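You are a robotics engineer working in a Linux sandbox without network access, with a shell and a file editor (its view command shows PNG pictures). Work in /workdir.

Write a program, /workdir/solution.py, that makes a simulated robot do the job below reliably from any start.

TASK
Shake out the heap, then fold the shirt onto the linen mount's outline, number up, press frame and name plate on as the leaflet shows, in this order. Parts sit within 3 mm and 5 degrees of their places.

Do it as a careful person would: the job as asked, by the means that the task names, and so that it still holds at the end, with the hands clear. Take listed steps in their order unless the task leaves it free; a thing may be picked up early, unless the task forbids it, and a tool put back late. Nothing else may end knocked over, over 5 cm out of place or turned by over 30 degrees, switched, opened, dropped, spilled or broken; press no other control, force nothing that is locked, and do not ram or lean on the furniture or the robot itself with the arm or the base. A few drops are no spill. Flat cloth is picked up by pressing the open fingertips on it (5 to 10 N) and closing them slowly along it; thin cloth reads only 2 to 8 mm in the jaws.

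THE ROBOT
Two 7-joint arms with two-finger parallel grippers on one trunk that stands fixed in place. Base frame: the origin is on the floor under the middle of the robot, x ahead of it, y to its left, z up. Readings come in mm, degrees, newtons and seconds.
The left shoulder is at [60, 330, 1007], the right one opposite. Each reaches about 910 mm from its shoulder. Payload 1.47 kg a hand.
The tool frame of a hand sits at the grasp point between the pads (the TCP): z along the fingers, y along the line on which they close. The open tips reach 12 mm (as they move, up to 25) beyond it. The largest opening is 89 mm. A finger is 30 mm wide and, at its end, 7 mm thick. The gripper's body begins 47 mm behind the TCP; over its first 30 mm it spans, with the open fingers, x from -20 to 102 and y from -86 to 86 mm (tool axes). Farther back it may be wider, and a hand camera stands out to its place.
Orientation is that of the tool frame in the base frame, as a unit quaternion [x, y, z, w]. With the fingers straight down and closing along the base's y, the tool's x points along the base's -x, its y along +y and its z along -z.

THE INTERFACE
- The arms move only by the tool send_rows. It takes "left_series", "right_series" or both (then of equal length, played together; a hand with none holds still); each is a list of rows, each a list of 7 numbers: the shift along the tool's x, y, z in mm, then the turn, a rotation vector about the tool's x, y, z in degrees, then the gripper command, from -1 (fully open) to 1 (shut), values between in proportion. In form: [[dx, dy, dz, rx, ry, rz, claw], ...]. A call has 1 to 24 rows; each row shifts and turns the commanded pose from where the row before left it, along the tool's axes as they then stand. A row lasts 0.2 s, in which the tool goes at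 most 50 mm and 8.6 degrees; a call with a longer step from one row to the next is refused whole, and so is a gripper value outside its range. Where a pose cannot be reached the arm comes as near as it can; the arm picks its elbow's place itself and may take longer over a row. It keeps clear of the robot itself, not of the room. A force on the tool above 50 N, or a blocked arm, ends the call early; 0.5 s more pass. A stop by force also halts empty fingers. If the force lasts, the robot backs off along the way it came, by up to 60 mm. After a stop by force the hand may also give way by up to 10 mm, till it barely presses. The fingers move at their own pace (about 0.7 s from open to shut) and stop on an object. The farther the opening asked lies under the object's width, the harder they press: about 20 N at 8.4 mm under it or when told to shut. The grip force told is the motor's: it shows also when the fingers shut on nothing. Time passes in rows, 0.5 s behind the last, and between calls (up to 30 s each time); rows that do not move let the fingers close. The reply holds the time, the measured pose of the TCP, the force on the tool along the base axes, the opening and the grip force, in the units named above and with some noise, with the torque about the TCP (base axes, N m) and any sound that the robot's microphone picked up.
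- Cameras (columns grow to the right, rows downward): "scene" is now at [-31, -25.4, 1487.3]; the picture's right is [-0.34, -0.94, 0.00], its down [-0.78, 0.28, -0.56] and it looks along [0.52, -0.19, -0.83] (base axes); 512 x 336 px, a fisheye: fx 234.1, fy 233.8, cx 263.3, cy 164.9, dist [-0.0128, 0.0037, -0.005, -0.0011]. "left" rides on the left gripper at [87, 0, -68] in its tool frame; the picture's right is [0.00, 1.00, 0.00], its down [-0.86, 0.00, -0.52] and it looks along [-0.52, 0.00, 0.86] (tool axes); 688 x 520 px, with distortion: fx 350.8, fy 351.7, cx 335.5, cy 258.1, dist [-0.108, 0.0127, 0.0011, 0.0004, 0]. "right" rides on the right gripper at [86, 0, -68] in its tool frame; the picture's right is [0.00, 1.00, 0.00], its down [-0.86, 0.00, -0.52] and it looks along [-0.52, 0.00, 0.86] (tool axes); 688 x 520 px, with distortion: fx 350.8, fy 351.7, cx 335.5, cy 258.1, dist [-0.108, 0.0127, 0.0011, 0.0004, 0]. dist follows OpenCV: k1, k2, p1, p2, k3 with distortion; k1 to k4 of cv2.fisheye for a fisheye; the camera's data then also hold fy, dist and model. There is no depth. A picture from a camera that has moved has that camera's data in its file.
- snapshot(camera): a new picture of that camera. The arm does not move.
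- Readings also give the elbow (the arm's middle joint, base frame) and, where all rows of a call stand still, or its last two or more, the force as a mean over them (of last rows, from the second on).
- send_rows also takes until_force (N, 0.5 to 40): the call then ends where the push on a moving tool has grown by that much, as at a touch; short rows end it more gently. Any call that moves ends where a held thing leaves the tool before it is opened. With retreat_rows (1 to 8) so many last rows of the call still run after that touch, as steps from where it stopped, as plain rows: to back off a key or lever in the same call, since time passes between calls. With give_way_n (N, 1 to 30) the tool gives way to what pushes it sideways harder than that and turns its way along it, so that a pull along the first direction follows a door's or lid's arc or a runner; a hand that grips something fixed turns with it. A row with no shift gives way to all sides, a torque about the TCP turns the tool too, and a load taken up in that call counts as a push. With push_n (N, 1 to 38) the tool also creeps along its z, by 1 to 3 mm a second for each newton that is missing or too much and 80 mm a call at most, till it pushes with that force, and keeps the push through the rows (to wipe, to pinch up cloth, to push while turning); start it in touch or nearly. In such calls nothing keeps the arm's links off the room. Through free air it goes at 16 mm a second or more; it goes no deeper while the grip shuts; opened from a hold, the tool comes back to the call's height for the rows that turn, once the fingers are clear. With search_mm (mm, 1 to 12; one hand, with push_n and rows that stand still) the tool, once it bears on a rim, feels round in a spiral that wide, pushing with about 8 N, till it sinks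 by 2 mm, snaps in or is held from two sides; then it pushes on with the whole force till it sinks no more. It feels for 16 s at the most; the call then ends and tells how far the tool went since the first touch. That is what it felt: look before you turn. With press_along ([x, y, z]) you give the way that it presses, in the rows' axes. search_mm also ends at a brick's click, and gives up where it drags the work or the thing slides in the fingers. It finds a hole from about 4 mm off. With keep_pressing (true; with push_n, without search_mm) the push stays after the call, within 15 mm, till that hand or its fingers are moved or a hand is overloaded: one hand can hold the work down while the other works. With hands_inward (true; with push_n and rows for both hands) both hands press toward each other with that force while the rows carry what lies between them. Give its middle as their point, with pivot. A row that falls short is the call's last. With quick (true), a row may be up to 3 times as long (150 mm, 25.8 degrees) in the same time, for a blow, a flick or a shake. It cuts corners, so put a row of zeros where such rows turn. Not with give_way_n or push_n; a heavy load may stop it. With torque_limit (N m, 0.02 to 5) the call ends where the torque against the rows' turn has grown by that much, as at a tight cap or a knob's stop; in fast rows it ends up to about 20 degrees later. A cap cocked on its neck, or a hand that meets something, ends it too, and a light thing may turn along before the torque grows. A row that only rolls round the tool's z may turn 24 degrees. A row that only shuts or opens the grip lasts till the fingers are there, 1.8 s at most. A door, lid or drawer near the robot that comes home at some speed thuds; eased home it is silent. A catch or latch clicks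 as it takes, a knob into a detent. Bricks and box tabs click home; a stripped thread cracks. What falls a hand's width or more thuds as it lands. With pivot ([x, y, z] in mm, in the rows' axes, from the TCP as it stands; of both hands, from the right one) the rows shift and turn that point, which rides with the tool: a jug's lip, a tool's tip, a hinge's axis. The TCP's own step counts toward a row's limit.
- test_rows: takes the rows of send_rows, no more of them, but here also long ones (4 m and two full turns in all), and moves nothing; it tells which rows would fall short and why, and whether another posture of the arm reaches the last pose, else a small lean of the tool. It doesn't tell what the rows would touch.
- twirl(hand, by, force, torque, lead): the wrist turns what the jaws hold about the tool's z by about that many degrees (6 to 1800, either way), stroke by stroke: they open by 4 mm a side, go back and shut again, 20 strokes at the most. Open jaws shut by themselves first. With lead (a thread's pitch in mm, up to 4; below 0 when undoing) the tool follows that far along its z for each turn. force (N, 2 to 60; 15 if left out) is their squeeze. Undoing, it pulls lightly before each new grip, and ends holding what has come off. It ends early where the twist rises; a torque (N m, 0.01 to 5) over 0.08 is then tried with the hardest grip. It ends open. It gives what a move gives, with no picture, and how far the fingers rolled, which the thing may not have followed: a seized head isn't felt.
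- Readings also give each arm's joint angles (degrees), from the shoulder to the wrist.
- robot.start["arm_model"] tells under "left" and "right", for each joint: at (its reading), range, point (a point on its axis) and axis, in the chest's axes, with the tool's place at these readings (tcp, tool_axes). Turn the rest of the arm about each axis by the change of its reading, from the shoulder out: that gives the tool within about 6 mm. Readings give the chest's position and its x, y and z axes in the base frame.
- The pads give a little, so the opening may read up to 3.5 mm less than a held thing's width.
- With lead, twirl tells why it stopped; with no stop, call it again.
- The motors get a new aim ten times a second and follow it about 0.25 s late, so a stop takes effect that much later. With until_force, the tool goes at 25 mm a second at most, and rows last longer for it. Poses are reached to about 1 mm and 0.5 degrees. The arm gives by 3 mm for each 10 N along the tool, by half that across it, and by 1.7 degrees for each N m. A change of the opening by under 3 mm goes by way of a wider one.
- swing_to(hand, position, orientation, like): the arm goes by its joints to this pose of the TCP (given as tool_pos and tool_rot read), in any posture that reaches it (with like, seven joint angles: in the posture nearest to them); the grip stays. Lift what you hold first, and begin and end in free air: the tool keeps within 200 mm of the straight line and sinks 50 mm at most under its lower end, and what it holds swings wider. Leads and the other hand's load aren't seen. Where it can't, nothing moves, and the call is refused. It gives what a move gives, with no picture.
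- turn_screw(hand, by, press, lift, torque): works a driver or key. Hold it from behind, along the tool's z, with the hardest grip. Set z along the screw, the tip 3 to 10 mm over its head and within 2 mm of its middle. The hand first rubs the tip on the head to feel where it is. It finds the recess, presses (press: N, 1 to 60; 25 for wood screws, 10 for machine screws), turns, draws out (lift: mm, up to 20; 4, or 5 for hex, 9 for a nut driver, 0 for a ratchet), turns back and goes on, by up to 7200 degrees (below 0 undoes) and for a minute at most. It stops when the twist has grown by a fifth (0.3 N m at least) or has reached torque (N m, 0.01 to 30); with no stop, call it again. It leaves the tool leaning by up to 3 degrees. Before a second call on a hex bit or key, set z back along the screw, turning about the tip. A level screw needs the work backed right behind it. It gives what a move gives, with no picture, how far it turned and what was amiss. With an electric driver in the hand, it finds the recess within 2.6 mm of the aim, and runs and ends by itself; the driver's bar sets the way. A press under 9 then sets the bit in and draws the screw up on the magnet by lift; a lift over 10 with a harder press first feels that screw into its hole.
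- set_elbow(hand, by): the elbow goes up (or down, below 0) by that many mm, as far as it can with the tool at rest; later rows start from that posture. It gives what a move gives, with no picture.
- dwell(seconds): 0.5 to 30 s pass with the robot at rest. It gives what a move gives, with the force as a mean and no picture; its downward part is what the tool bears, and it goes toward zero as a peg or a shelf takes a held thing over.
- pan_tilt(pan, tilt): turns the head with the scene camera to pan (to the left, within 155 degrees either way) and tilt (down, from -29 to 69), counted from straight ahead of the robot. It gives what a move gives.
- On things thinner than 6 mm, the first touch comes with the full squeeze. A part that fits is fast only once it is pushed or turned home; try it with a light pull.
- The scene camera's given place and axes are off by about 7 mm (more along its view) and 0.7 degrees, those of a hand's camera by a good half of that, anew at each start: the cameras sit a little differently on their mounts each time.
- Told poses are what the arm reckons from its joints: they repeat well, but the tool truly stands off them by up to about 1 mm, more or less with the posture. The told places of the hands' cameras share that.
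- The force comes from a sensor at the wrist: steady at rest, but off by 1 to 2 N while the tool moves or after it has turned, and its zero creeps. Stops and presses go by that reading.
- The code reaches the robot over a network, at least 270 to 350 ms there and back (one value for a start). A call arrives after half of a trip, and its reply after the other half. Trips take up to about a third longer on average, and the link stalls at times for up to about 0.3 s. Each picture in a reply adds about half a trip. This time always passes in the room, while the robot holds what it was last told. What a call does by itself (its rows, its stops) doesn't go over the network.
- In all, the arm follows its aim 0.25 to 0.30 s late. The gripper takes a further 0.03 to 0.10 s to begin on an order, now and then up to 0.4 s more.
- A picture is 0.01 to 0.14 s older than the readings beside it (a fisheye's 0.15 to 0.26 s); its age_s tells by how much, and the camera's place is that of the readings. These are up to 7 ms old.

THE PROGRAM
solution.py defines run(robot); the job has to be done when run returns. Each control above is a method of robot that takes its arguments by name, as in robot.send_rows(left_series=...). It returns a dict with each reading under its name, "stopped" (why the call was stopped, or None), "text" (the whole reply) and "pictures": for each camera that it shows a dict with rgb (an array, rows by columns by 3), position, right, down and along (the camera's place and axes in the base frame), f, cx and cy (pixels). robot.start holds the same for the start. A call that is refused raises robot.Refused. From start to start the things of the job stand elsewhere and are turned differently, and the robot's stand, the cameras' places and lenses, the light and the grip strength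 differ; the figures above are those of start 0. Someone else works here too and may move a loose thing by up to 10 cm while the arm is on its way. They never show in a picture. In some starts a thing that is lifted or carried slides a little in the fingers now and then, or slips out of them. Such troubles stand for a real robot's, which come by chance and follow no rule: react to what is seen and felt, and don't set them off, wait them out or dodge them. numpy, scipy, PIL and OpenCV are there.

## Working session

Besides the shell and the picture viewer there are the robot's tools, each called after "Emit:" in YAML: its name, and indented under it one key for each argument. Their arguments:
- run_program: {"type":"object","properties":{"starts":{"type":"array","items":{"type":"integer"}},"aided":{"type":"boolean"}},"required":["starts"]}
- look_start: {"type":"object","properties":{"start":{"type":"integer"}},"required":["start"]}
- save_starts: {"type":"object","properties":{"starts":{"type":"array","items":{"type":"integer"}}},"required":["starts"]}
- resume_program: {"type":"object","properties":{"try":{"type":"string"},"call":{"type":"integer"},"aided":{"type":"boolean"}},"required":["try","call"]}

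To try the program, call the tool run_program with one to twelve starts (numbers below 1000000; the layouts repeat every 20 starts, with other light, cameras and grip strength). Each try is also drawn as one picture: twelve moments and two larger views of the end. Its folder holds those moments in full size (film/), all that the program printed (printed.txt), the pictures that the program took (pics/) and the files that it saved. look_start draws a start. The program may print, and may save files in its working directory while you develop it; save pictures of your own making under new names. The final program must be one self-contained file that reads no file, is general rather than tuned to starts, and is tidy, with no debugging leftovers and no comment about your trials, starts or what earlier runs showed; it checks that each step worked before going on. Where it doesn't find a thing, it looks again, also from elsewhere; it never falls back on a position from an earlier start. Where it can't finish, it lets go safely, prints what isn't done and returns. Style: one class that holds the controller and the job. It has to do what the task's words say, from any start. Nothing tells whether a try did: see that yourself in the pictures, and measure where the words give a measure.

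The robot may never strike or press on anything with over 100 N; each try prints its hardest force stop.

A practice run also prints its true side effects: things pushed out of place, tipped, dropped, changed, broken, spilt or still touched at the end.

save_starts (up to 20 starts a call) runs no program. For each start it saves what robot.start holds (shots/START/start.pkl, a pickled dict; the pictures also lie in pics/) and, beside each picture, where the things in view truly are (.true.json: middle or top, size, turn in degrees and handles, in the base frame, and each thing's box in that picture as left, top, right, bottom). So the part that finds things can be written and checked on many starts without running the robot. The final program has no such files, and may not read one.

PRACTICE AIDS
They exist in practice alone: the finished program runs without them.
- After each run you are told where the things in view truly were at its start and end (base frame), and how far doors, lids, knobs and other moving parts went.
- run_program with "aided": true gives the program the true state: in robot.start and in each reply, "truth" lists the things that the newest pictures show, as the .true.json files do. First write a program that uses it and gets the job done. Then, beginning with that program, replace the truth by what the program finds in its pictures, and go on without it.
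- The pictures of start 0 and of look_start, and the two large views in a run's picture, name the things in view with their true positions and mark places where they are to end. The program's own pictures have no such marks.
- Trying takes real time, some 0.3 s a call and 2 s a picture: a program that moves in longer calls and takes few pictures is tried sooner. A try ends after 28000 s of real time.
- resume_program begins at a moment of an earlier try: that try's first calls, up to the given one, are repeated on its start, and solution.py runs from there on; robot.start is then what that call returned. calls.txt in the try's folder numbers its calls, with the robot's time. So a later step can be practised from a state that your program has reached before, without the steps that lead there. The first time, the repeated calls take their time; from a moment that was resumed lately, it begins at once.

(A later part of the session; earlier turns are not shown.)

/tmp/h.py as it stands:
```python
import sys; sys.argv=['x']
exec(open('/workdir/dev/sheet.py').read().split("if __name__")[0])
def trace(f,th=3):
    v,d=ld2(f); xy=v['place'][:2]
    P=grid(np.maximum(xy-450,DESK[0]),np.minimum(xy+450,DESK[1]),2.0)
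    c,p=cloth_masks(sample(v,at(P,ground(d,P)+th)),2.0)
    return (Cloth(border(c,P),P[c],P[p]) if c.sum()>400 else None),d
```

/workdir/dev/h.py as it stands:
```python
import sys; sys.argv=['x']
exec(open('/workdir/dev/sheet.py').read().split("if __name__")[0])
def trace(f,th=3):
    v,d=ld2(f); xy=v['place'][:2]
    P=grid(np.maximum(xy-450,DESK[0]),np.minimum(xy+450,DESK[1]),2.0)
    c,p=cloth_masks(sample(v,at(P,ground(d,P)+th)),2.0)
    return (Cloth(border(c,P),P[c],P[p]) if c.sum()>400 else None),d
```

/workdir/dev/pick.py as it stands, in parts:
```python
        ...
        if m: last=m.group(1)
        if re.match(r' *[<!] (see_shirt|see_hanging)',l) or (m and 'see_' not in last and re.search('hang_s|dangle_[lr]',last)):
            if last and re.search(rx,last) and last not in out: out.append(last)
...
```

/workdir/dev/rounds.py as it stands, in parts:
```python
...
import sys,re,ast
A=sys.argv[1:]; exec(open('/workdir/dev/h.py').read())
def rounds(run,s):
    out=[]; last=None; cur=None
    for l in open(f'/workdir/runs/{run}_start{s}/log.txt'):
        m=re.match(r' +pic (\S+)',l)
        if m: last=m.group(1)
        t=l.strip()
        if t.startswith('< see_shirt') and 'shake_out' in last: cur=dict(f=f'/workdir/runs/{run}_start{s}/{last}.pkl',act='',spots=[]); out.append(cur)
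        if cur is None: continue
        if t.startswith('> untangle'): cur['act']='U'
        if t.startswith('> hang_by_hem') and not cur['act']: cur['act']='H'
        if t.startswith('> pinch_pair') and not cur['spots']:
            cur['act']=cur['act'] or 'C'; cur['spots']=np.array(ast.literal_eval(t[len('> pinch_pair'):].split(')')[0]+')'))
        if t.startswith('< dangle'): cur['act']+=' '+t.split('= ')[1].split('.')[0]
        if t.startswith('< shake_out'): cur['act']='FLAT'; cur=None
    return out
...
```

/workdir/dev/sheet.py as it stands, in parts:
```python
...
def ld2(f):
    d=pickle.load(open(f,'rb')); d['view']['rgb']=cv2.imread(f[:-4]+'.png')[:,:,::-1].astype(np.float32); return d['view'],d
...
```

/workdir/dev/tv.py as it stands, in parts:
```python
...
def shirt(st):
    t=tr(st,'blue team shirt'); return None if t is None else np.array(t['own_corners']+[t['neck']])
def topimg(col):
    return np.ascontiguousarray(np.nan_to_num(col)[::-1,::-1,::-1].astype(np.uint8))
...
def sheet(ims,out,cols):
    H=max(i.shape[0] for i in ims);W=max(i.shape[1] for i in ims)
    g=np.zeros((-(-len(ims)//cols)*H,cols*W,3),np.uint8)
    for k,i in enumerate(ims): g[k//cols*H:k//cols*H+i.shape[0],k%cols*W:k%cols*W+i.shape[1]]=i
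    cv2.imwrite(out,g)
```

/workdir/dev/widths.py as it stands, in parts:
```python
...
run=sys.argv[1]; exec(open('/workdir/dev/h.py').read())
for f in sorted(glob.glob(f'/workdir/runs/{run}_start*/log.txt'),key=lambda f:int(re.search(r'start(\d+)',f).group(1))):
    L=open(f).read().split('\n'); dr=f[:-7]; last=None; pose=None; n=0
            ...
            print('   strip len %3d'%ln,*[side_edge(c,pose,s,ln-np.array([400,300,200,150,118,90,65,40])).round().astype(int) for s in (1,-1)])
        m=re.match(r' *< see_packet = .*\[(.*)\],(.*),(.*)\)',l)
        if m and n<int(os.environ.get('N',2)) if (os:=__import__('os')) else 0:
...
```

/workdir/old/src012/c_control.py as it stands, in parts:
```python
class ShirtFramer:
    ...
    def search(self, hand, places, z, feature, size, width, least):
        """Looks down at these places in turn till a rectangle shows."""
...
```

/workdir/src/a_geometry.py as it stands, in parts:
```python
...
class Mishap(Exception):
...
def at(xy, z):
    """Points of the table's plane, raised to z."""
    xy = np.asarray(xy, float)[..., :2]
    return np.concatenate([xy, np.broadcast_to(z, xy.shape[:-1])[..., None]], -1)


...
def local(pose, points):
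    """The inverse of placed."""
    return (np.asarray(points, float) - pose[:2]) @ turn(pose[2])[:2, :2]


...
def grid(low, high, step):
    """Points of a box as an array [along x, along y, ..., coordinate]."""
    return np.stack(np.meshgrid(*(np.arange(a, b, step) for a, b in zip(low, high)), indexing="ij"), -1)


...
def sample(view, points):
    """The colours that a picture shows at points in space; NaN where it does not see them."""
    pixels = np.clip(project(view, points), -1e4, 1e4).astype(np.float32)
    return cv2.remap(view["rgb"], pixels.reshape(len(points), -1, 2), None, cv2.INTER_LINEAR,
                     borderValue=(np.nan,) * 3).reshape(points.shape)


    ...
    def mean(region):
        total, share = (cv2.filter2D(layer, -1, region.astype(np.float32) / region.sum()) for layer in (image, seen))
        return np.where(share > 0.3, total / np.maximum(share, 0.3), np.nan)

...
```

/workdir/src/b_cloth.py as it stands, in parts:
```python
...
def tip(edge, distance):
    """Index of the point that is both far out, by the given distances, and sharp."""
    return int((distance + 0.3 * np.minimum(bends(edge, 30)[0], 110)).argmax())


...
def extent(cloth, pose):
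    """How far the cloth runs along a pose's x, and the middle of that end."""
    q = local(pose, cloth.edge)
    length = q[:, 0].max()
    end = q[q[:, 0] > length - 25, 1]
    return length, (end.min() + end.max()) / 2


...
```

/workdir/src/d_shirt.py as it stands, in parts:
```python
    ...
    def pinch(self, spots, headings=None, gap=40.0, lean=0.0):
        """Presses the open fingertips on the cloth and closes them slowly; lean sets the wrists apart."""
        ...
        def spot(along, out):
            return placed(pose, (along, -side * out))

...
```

View /tmp/a.png

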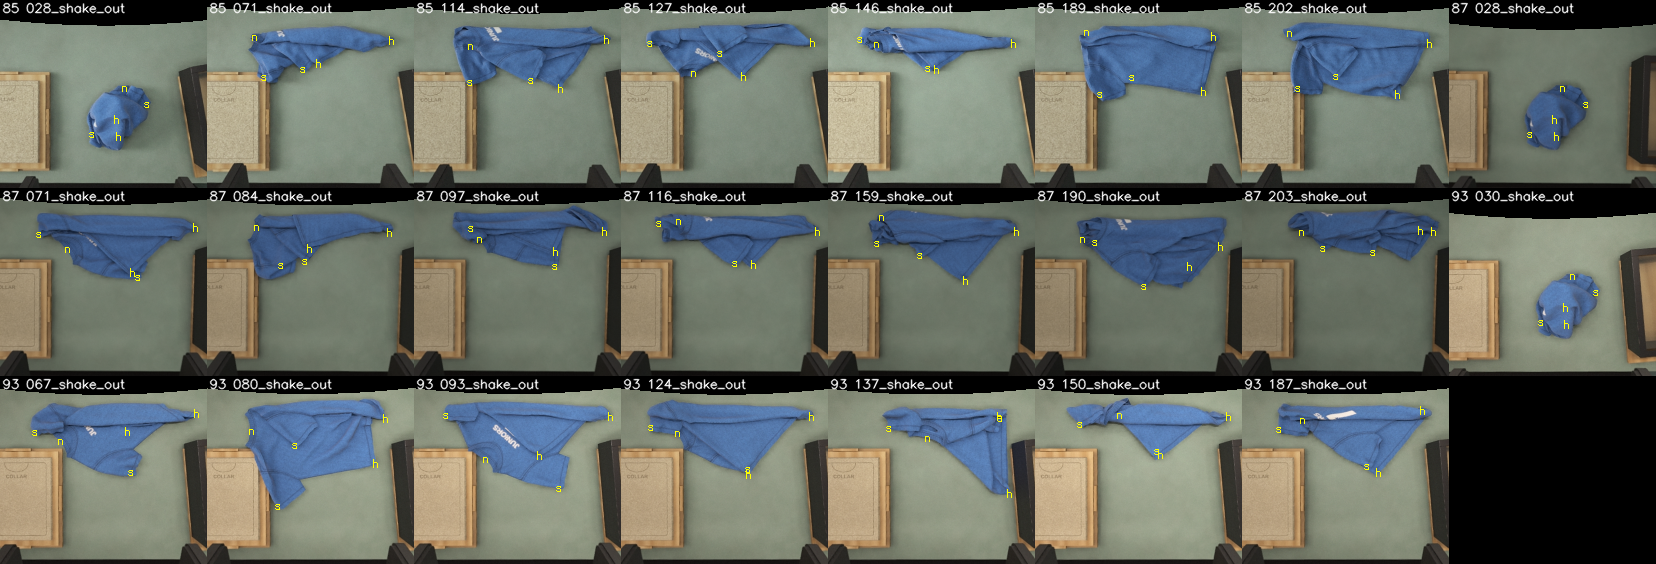

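View /tmp/b.png

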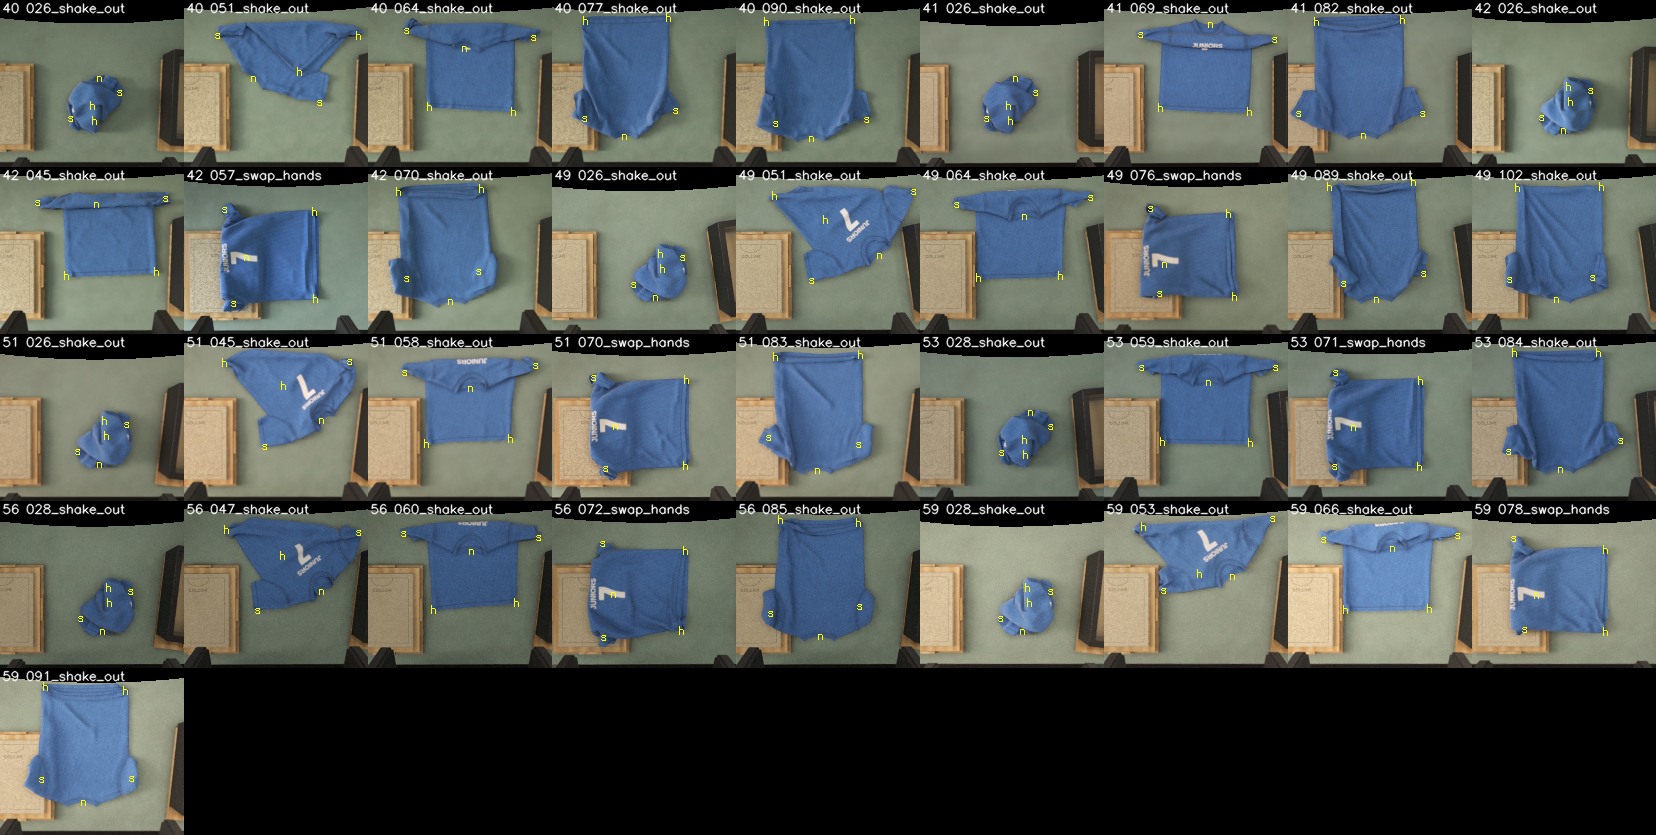

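```bash
cd /workdir; sed -i "s/and not cur\['spots'\]:/and not len(cur['spots']):/" dev/rounds.py; python3 dev/rounds.py /tmp/a.png 6 2.3 017:85,87,93,94,90; python3 dev/rounds.py /tmp/b.png 6 2.3 017:84,86,88,89,91,92,95
```

```text
(no output)
```

View /tmp/a.png

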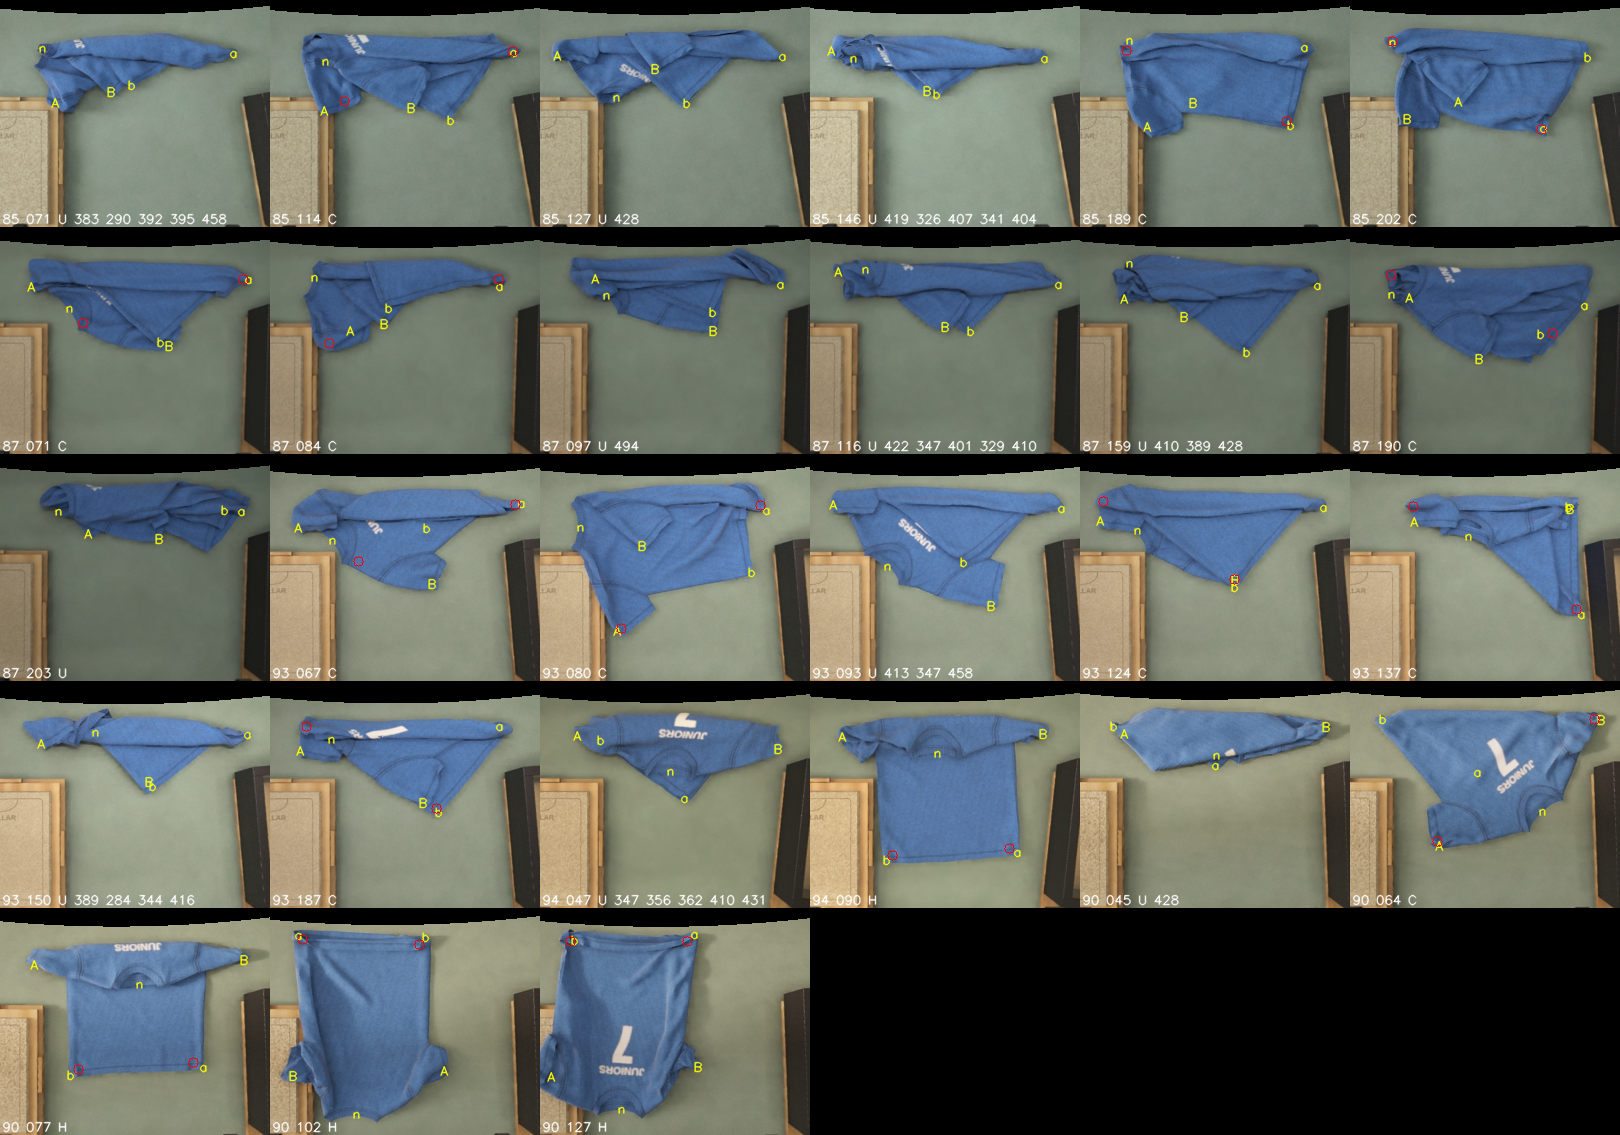

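View /tmp/b.png

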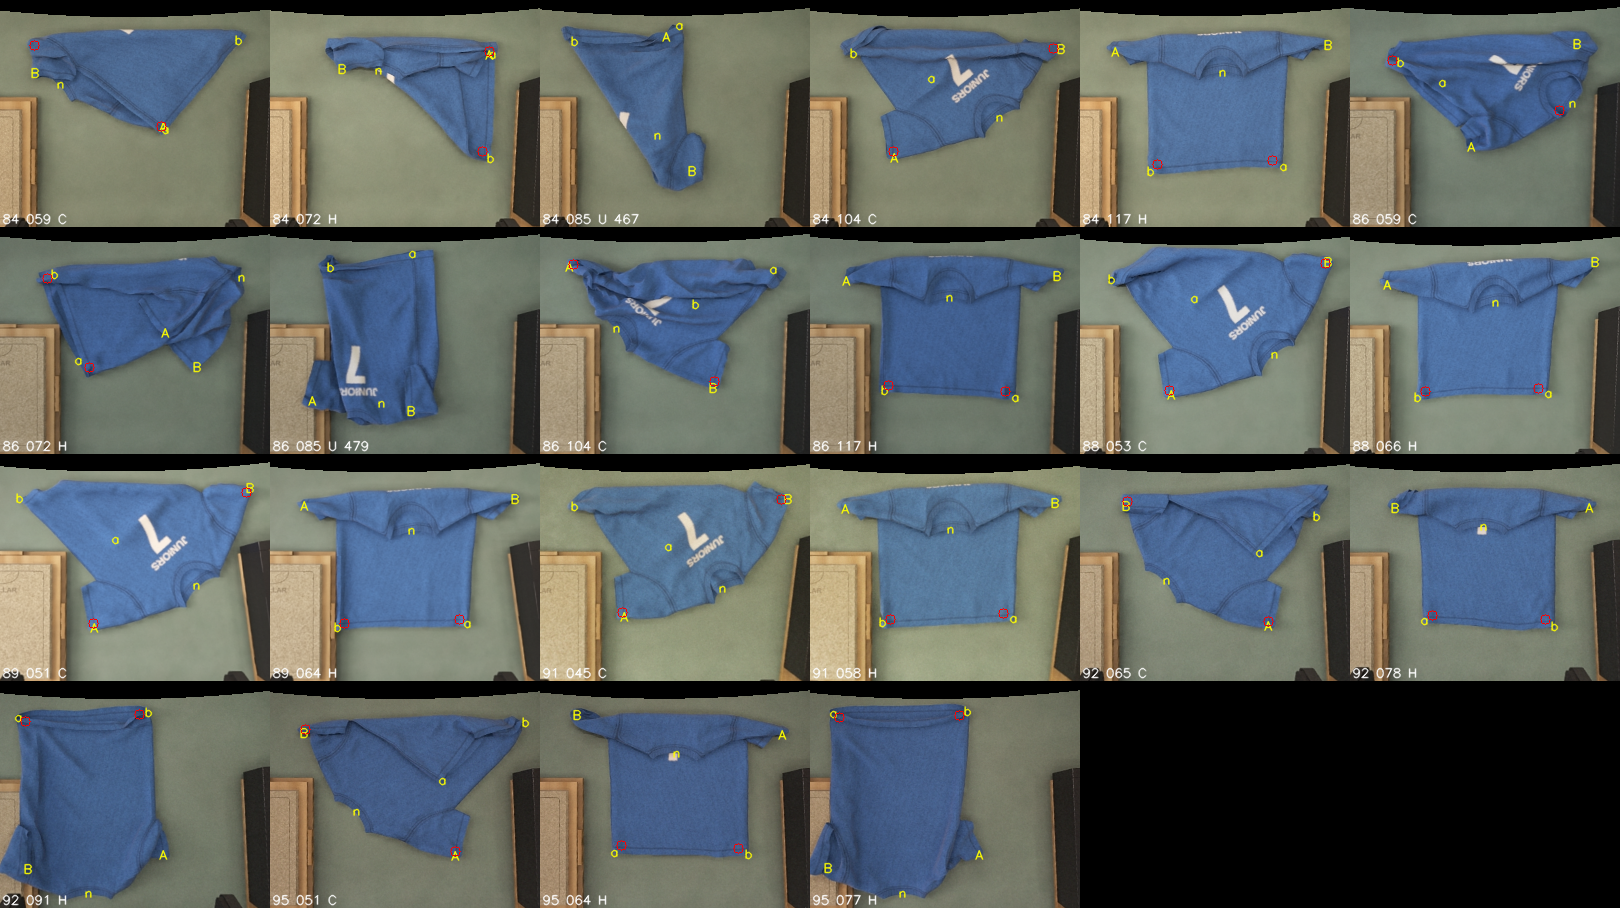

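```bash
cd /workdir; cat > dev/tails.py <<'E'
"""tails.py out cols cell run:starts : each dangle picture with the pinch that followed"""
import sys,re,ast
A=sys.argv[1:]; exec(open('/workdir/dev/h.py').read())
cell=float(A[2]); ims=[]
for a in A[3:]:
    run,ss=a.split(':')
    for s in ss.split(','):
        last=None
        for l in open(f'/workdir/runs/{run}_start{s}/log.txt'):
            m=re.match(r' +pic (\S+)',l)
            if m: last=m.group(1)
            t=l.strip()
            if t.startswith('> pinch({') and last and re.search('dangle_[lr]',last): spot=np.array(ast.literal_eval(re.search(r'\[.*?\]',t).group(0)))
            if t.startswith('< dangle'):
                v,d=ld2(f'/workdir/runs/{run}_start{s}/{last}.pkl'); c=np.array([430,spot[1]+(-50 if last[-1]=='l' else 50)]); P=grid(c-(130,160),c+(130,160),cell)
                im=topimg(sample(v,at(P,746))); S=shirt(d)
                if S is not None:
                    for k,p in enumerate(S): cv2.putText(im,'abABn'[k],tuple(np.add(pix(P,p,cell),(-3,3))),0,0.42,(0,255,255) if p[2]<800 else (0,160,0),1,cv2.LINE_AA)
                cv2.circle(im,pix(P,spot,cell),5,(0,0,255),1)
                cv2.putText(im,s+' '+last[1:4]+last[-1]+' '+t.split('= ')[1].split('.')[0],(2,im.shape[0]-4),0,0.42,(255,255,255),1,cv2.LINE_AA); ims.append(im)
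sheet(ims,A[0],int(A[1]))
E
python3 dev/tails.py /tmp/a.png 9 1.8 017:85,87,93; grep -h "< see_hanging" -B0 -A1 runs/01[47]_start*/log.txt | grep -B1 "< hang_by_hem" | grep see_hanging | sed 's/.*,//; s/)//' | sort -n | tr '\n' ' '
```

```text
0 0 0 0 0 0 0 0 0 0 0 0 0 0 0 0 0 9 18 27 45 54 54 180 189 261 297 306 477 513 702 3789 3843 3915 3987 3987 4257 4320 4347 4446 4464 4473 4473 4554 4635 4662 4671 4698 4779 4878 4878 5229 
```

View /tmp/a.png

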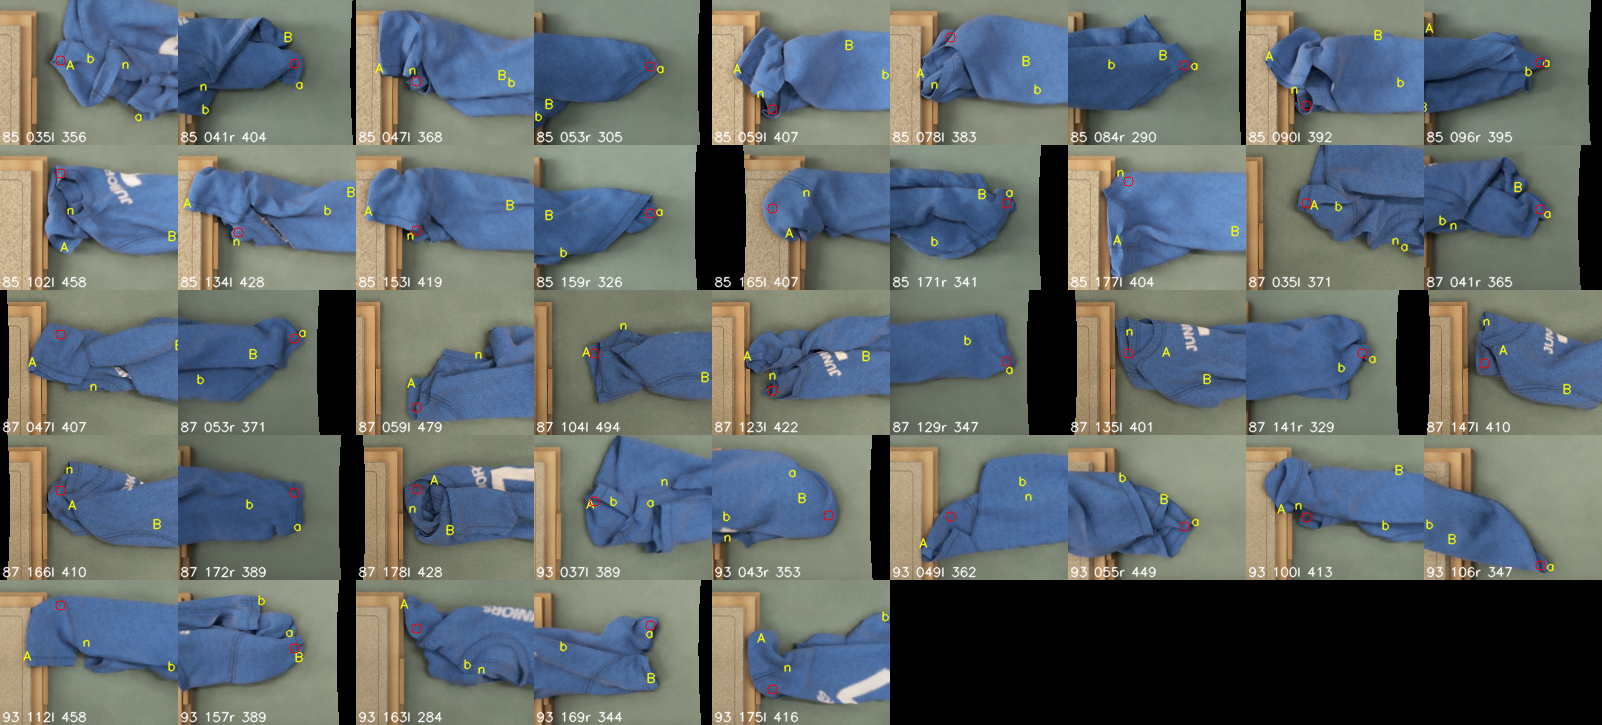

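```bash
cd /workdir; cat > dev/neck.py <<'E'
"""neck.py run : where the collar and the edges are after each folding stage, about the hem's axis (left +)"""
import sys,re,ast,glob
run=sys.argv[1]; exec(open('/workdir/dev/h.py').read())
for f in sorted(glob.glob(f'/workdir/runs/{run}_start*/log.txt')):
    last=None; pose=None; D=f[:-7]
    for l in open(f):
        m=re.match(r' +pic (\S+)',l)
        if m: last=D+m.group(1)+'.pkl'
        t=l.strip(); tag=None
        if t.startswith('< shake_out'): pose=np.array(ast.literal_eval(re.findall(r'\[.*?\]',t)[-1])); tag='flat'; print(D[-4:-1],pose); k=0
        if t.startswith('< see_shirt') and 'tuck' in last: tag='side'
        if t.startswith('< see_packet'): k+=1; tag='packet' if k==1 else 'mount' if k==2 else None
        if tag:
            c,d=trace(last,{'flat':3,'side':7}.get(tag,12)); S=shirt(d)
            if tag=='mount':
                q=local(d['mount'],S[:,:2]); e=local(d['mount'],c.edge); sel=(e[:,0]>30)&(e[:,0]<80)
                print(f'   {tag:7s} neck {q[4].round()} edges near collar {e[sel,1].max():.0f} {e[sel,1].min():.0f} print {local(d["mount"],c.print).mean(0).round()}'); continue
            q=local(pose,S[:,:2])*(1,-1); e=local(pose,c.edge)*(1,-1); L=e[:,0].max()
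            ed=lambda x:(f'{e[abs(e[:,0]-x)<10,1].max():.0f}/{e[abs(e[:,0]-x)<10,1].min():.0f}' if (abs(e[:,0]-x)<10).any() else '')
            top=e[e[:,0]>L-25,1]
            print(f'   {tag:7s} neck {q[4].round()} end {top.max():.0f}/{top.min():.0f} hem {q[0].round()} {q[1].round()} sleeves {q[2].round()} {q[3].round()} edges',*[ed(x) for x in (30,130,230,330,L-50)])
E
python3 dev/neck.py 017
```

```text
t84 [702.6   3.8 176.7]
   flat    neck [423.  -2.] end 93/-83 hem [ 38. 149.] [  -0. -151.] sleeves [ 353. -213.] [374. 148.] edges 161/-161 155/-160 145/-160 165/-219 118/-154
   side    neck [421.  -3.] end 90/-82 hem [  1. 151.] [ -2. -21.] sleeves [341.  49.] [371. 147.] edges 152/-84 149/-86 142/-84 163/-83 117/-83
   side    neck [420.  -5.] end 88/-85 hem [13. 50.] [-2. -8.] sleeves [342.  43.] [364.   0.] edges 85/-76 91/-82 95/-84 91/-85 97/-84
   side    neck [420.  -5.] end 85/-85 hem [13. 43.] [-2. -8.] sleeves [342.  40.] [364.  -1.] edges 86/-76 91/-81 95/-83 90/-85 87/-84
   packet  neck [407.  -9.] end 86/-67 hem [448.  39.] [452.  -3.] sleeves [334.  40.] [354.  -6.] edges   95/-84 92/-90 88/-89
   mount   neck [ 95. -12.] edges near collar 98 -96 print [-5. -7.]
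t86 [687.  -97.3 179.7]
   flat    neck [404.  -3.] end 101/-101 hem [ 19. 157.] [  12. -135.] sleeves [ 292. -193.] [321. 151.] edges 156/-157 153/-152 185/-157 191/-150 159/-125
   side    neck [403.  -4.] end 94/-84 hem [-22. 149.] [ 15. -11.] sleeves [289.  21.] [318. 150.] edges 148/-90 150/-98 185/-101 187/-97 152/-89
   side    neck [400.  -7.] end 94/-86 hem [-22. 149.] [ 15. -12.] sleeves [288.  32.] [318. 150.] edges 150/-89 150/-94 184/-93 187/-91 155/-89
   side    neck [399.   0.] end 80/-80 hem [-15.  52.] [15. -2.] sleeves [290.  33.] [313.  21.] edges 84/-80 80/-88 77/-91 78/-89 81/-85
   packet  neck [385.   5.] end 87/-63 hem [426.  67.] [392.  -1.] sleeves [279.  42.] [309.  23.] edges   90/-89 87/-85 87/-79
   mount   neck [ 96. -11.] edges near collar 110 -100 print [-32.  -8.]
t88 [683.    8.6 179.7]
   flat    neck [408.   2.] end 95/-84 hem [ -8. 142.] [  -7. -135.] sleeves [ 338. -204.] [337. 179.] edges 157/-157 154/-156 146/-184 191/-215 111/-138
   side    neck [407.   1.] end 91/-84 hem [-14. 133.] [ -4. -22.] sleeves [325.  43.] [337. 179.] edges 152/-90 151/-85 152/-85 190/-86 110/-86
   side    neck [406.  -2.] end 85/-88 hem [-9. 35.] [-2. -7.] sleeves [331.  24.] [338. -21.] edges 87/-79 85/-83 86/-88 90/-92 90/-92
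   packet  neck [392.  -5.] end 90/-47 hem [431.  38.] [413. -12.] sleeves [322.  25.] [335. -24.] edges   97/-87 97/-97 93/-93
   mount   neck [ 90. -12.] edges near collar 98 -100 print [-6. -9.]
t89 [704.1   2.9 177.6]
   flat    neck [415.  -4.] end 96/-88 hem [  8. 167.] [ -13. -146.] sleeves [ 310. -204.] [351. 164.] edges 160/-161 154/-159 149/-156 186/-191 181/-127
   side    neck [413.  -5.] end 94/-87 hem [  1. 156.] [-6. -2.] sleeves [305.  47.] [347. 167.] edges 155/-76 153/-88 149/-90 188/-92 175/-90
   side    neck [412.  -0.] end 80/-83 hem [ 3. 19.] [-3.  6.] sleeves [306.  38.] [347. -17.] edges 70/-63 80/-79 82/-85 81/-88 81/-87
   packet  neck [402.  -8.] end 73/-58 hem [432.  16.] [442.   6.] sleeves [299.  39.] [340. -20.] edges   89/-82 89/-91 80/-90
   mount   neck [ 99. -10.] edges near collar 84 -94 print [-30.  -5.]
t90 [704.1  11.6 183.4]
   flat    neck [420.   2.] end 91/-86 hem [  7. 142.] [  16. -133.] sleeves [ 326. -146.] [353. 102.] edges 159/-154 153/-154 144/-157 161/-187 156/-160
   side    neck [415. -10.] end 91/-71 hem [  2. 133.] [ 17. -21.] sleeves [333. -27.] [352. 102.] edges 149/-79 147/-86 142/-86 159/-86 155/-81
   side    neck [415. -10.] end 88/-74 hem [14. 31.] [16. -8.] sleeves [335. -37.] [336.  25.] edges 85/-69 87/-80 93/-84 93/-87 93/-84
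   packet  neck [403. -11.] end 90/-71 hem [418.  39.] [395.  -2.] sleeves [330. -37.] [325.  25.] edges   100/-86 94/-89 94/-87
   mount   neck [101. -32.] edges near collar 100 -102 print [-28. -18.]
t91 [697.7  10.6 179. ]
   flat    neck [419.  -9.] end 94/-89 hem [  7. 155.] [   8. -133.] sleeves [ 324. -200.] [368. 126.] edges 155/-158 152/-154 141/-166 145/-207 124/-135
   side    neck [417. -11.] end 93/-88 hem [  3. 150.] [  7. -21.] sleeves [322.  34.] [366. 125.] edges 151/-81 150/-85 136/-84 142/-81 124/-93
   side    neck [416. -11.] end 84/-88 hem [ 9. 51.] [  7. -14.] sleeves [325.  28.] [360.   4.] edges 83/-73 87/-81 93/-82 95/-85 103/-97
   side    neck [415. -13.] end 57/-81 hem [10. 50.] [  7. -14.] sleeves [325.  23.] [358. -11.] edges 84/-73 88/-81 90/-82 80/-88 79/-101
   packet  neck [405. -23.] end 83/-71 hem [443.  50.] [446. -10.] sleeves [325.  24.] [354. -14.] edges   95/-87 95/-103 88/-87
   mount   neck [ 87. -14.] edges near collar 107 -109 print [ -7. -26.]
t92 [689.3   0.9 180.5]
   flat    neck [417.  10.] end 97/-94 hem [ -7. 159.] [  -0. -146.] sleeves [ 331. -204.] [352. 126.] edges 159/-155 158/-156 149/-156 178/-213 149/-139
   side    neck [416.   9.] end 92/-87 hem [-16. 151.] [ -3. -12.] sleeves [329.  34.] [350. 126.] edges 152/-85 154/-89 148/-90 176/-91 148/-91
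   side    neck [415.  10.] end 86/-86 hem [-2. 43.] [-2.  6.] sleeves [331.  35.] [343.  11.] edges 85/-69 90/-80 90/-85 88/-89 86/-90
   packet  neck [402.   6.] end 81/-65 hem [444.  51.] [443.   4.] sleeves [322.  37.] [334.  13.] edges   97/-83 92/-90 86/-88
   mount   neck [91. 12.] edges near collar 101 -97 print [-14.   6.]
t94 [705.1 -95.4 180.1]
   flat    neck [422.   6.] end 89/-92 hem [ 21. 143.] [  17. -141.] sleeves [ 350. -194.] [351. 163.] edges 157/-155 153/-155 140/-148 172/-203 122/-132
   side    neck [422.   5.] end 90/-89 hem [  9. 137.] [ 27. -13.] sleeves [341.  13.] [351. 163.] edges 155/-83 151/-88 138/-90 171/-89 122/-91
   side    neck [421.   5.] end 90/-88 hem [24. 20.] [29. -4.] sleeves [344.   4.] [345.   5.] edges 84/-76 92/-86 94/-90 103/-90 108/-92
   side    neck [418.   1.] end 65/-88 hem [25. 20.] [29. -4.] sleeves [343.   1.] [340. -17.] edges 86/-76 93/-86 96/-90 93/-89 85/-91
   packet  neck [408.   3.] end -10/-67 hem [418.  14.] [433. -15.] sleeves [335.   5.] [340. -15.] edges   100/-91 104/-92 84/-91
   mount   neck [ 95. -11.] edges near collar 99 -115 print [ 2. -8.]
t95 [683.    8.1 179.7]
   flat    neck [412.  -9.] end 102/-94 hem [ -5. 159.] [  -3. -145.] sleeves [ 309. -219.] [355. 155.] edges 162/-161 160/-164 148/-190 193/-200 155/-134
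   side    neck [407. -12.] end 98/-84 hem [ -7. 149.] [-11. -12.] sleeves [301.  54.] [349. 153.] edges 151/-78 151/-85 148/-87 188/-86 149/-84
   side    neck [406. -12.] end 84/-84 hem [-7. 17.] [-11.  -1.] sleeves [303.  44.] [341. -12.] edges 82/-70 85/-81 87/-85 88/-86 87/-86
   packet  neck [393. -14.] end 83/-68 hem [442.  20.] [440.   6.] sleeves [295.  47.] [333. -24.] edges   96/-84 90/-86 86/-86
   mount   neck [ 92. -19.] edges near collar 86 -92 print [ -7. -15.]
```

```bash
cd /workdir; COLS=2 N=4 python3 dev/stages.py 017 84,86,88,89,90,91,92,94,95 /tmp/a.png 1.8
```

```text
(no output)
```

View /tmp/a.png

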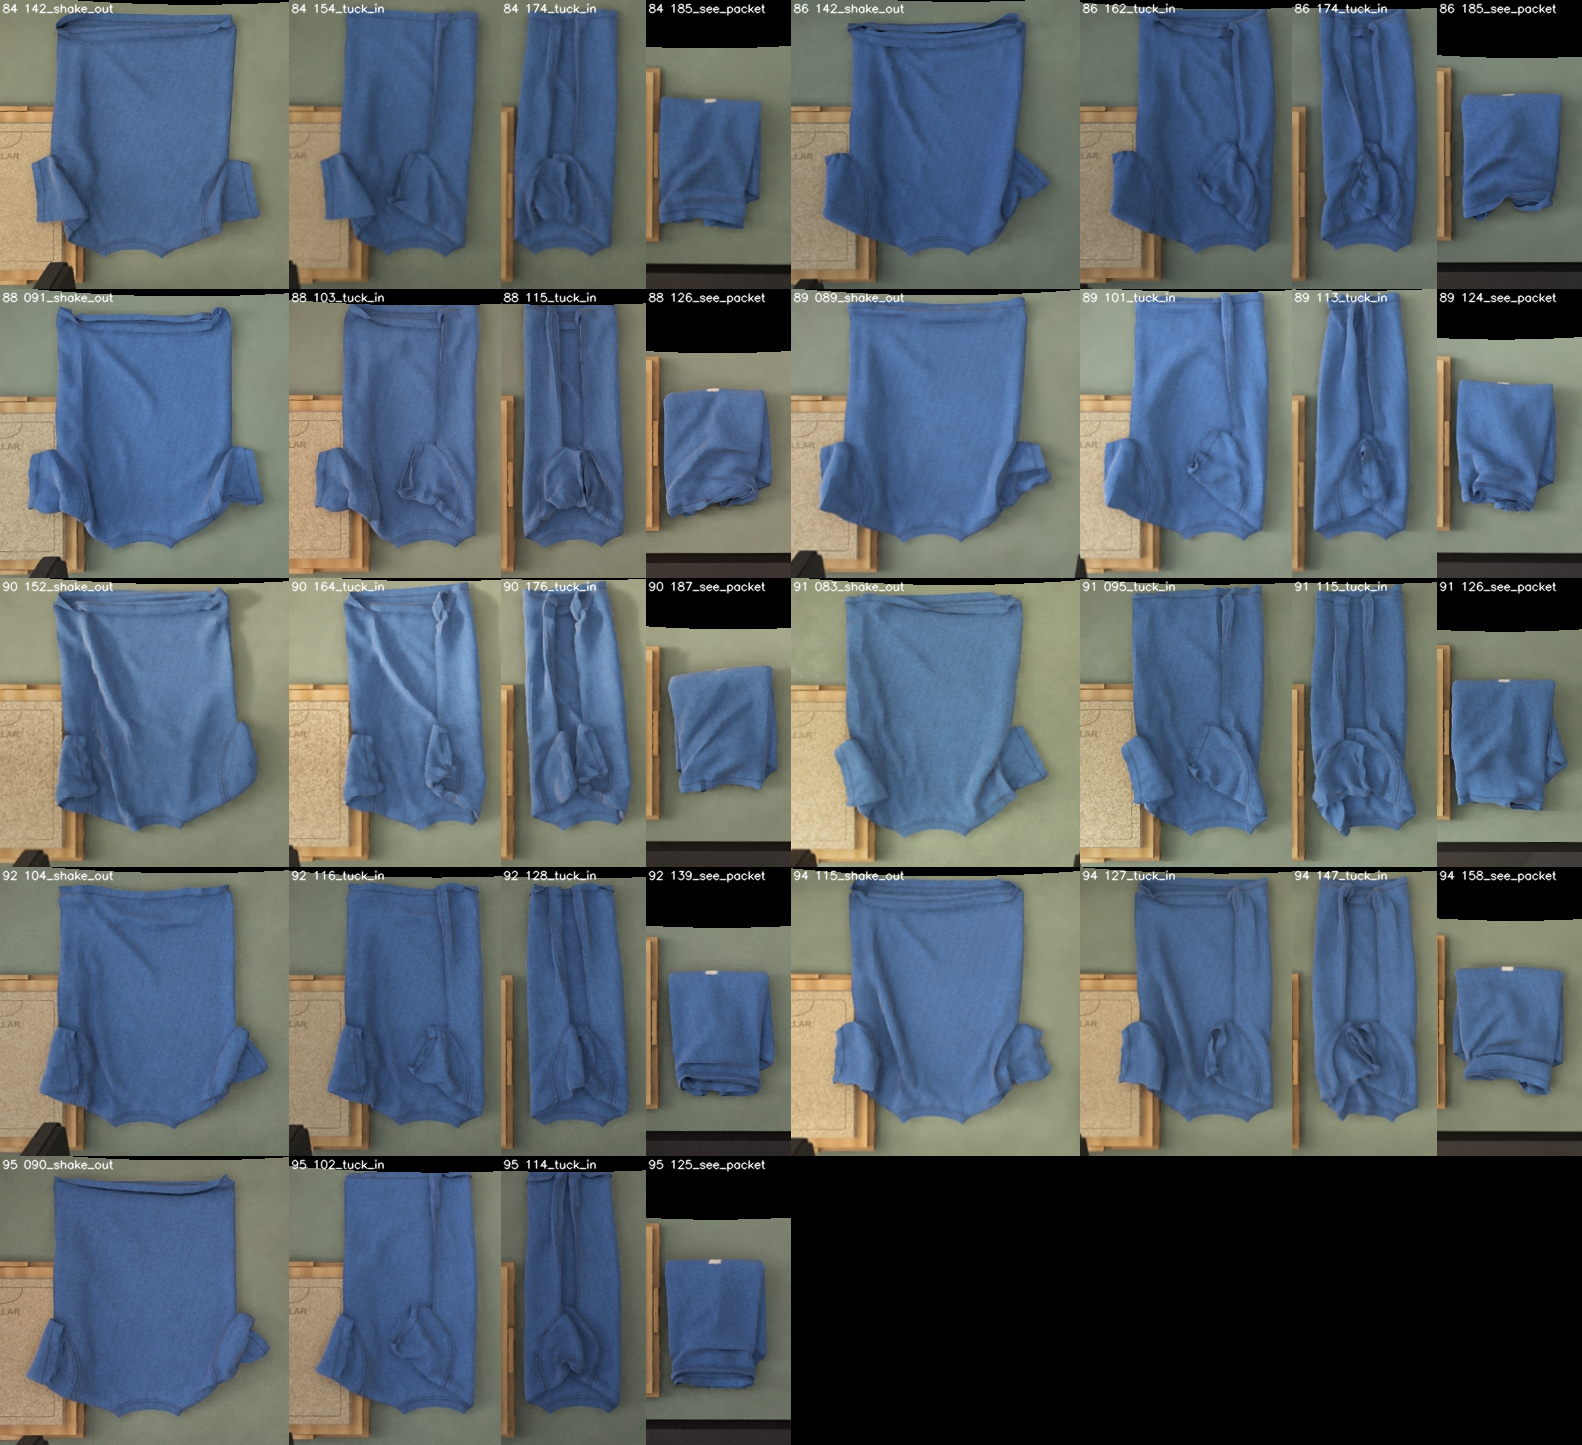

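```bash
cd /workdir; for s in 84 86 88 89 90 91 92 94 95; do grep -B3 "< shake_out" runs/017_start$s/log.txt | head -0; python3 - $s <<'E'
import sys,re
s=sys.argv[1]; o=[]
for l in open(f'/workdir/runs/017_start{s}/log.txt'):
    m=re.match(r' +pic (\S+).*?(\{.*\})',l)
    if m and re.search('shake_out|swap',m.group(1)): o.append(m.group(2))
print(s,o[-1], [re.findall(r"[\d.]+",x)[-1] for x in o])
E
done
cat > /tmp/c.py <<'E'
import sys,re,ast,glob
exec(open('/workdir/dev/h.py').read())
E=[]
for f in sorted(glob.glob('/workdir/runs/01[247]_start*/log.txt')):
    last=None; D=f[:-7]
    for l in open(f):
        m=re.match(r' +pic (\S+)',l)
        if m: last=D+m.group(1)+'.pkl'
        t=l.strip()
        if t.startswith('< shake_out'):
            pose=np.array(ast.literal_eval(re.findall(r'\[.*?\]',t)[-1])); c,d=trace(last); S=shirt(d)
            q=local(pose,c.edge); L,mid=extent(c,pose); n=local(pose,S[4,:2])
            tips=[q[tip(c.edge,q[:,0]-1000*(s*(q[:,1]-mid)<15))] for s in (1,-1)]
            e=q[q[:,0]>L-14,1]
            print(D[-11:-1],round(n[1]),round(mid),np.round(tips).tolist(),round(np.mean(tips,0)[1])); E.append((mid-n[1],np.mean(tips,0)[1]-n[1]))
print(np.mean(E,0),np.std(E,0))
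E
python3 /tmp/c.py
```

```text
84 {'top_z': 788.0, 'lies_open': 0.89} ['0.2', '0.51', '0.39', '0.43', '0.61', '0.71', '0.68', '0.89']
86 {'top_z': 790.0, 'lies_open': 0.84} ['0.2', '0.58', '0.6', '0.64', '0.55', '0.72', '0.72', '0.84']
88 {'top_z': 793.0, 'lies_open': 0.86} ['0.2', '0.74', '0.7', '0.69', '0.86']
89 {'top_z': 810.0, 'lies_open': 0.89} ['0.2', '0.76', '0.7', '0.65', '0.89']
90 {'top_z': 787.0, 'lies_open': 0.85} ['0.2', '0.33', '0.7', '0.67', '0.69', '0.82', '0.67', '0.8', '0.72', '0.85']
91 {'top_z': 785.0, 'lies_open': 0.84} ['0.2', '0.67', '0.72', '0.66', '0.84']
92 {'top_z': 784.0, 'lies_open': 0.87} ['0.2', '0.65', '0.69', '0.87', '0.87']
94 {'top_z': 798.0, 'lies_open': 0.86} ['0.2', '0.38', '0.75', '0.69', '0.86']
95 {'top_z': 789.0, 'lies_open': 0.88} ['0.2', '0.69', '0.72', '0.87', '0.88']
012_start0 9 4 [[390.0, 54.0], [390.0, -39.0]] 8
012_start1 -7 -1 [[437.0, 41.0], [434.0, -50.0]] -4
012_start1 6 7 [[438.0, 55.0], [436.0, -41.0]] 7
12_start11 -6 -8 [[437.0, 47.0], [440.0, -57.0]] -5
12_start13 2 3 [[437.0, 52.0], [437.0, -53.0]] 0
12_start19 -1 -4 [[408.0, 50.0], [412.0, -53.0]] -2
012_start2 -2 0 [[401.0, 51.0], [402.0, -54.0]] -2
012_start5 2 0 [[426.0, 53.0], [429.0, -47.0]] 3
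012_start5 -7 5 [[432.0, 46.0], [428.0, -54.0]] -4
012_start5 -6 6 [[432.0, 45.0], [428.0, -54.0]] -4
012_start5 -6 6 [[432.0, 47.0], [428.0, -54.0]] -4
012_start5 -6 6 [[431.0, 48.0], [428.0, -53.0]] -3
012_start5 -6 6 [[431.0, 47.0], [428.0, -55.0]] -4
012_start6 1 -2 [[432.0, 53.0], [434.0, -53.0]] 0
012_start6 4 11 [[441.0, 51.0], [437.0, -36.0]] 7
012_start7 5 12 [[406.0, 51.0], [404.0, -44.0]] 3
012_start7 13 18 [[413.0, 61.0], [410.0, -31.0]] 15
012_start8 -2 -7 [[430.0, 49.0], [435.0, -57.0]] -4
012_start9 -2 -1 [[432.0, 53.0], [434.0, -54.0]] -1
14_start40 5 -5 [[432.0, 59.0], [437.0, -43.0]] 8
14_start41 0 0 [[442.0, 52.0], [439.0, -52.0]] 0
14_start42 2 -3 [[432.0, 55.0], [437.0, -48.0]] 4
14_start46 3 -2 [[434.0, 54.0], [437.0, -49.0]] 3
14_start47 -17 3 [[440.0, 33.0], [436.0, -72.0]] -20
14_start49 -32 7 [[418.0, 24.0], [404.0, -36.0]] -6
14_start51 -12 -1 [[432.0, 42.0], [433.0, -62.0]] -10
14_start53 -1 -4 [[438.0, 51.0], [443.0, -52.0]] -1
14_start56 -2 -3 [[434.0, 50.0], [436.0, -56.0]] -3
14_start59 -3 -3 [[435.0, 45.0], [437.0, -58.0]] -6
17_start84 2 -5 [[432.0, 51.0], [438.0, -54.0]] -2
17_start86 3 0 [[414.0, 56.0], [417.0, -48.0]] 4
17_start88 -2 -5 [[418.0, 49.0], [421.0, -54.0]] -3
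17_start89 4 -4 [[425.0, 59.0], [431.0, -43.0]] 8
17_start90 -2 -2 [[426.0, 42.0], [428.0, -40.0]] 1
17_start91 9 -2 [[428.0, 64.0], [434.0, -44.0]] 10
17_start92 -10 -2 [[429.0, 43.0], [426.0, -61.0]] -9
17_start94 -6 1 [[435.0, 45.0], [434.0, -60.0]] -8
17_start95 9 -4 [[419.0, 62.0], [423.0, -45.0]] 9
[2.31507271 1.29267484] [9.57403053 4.49472249]
```

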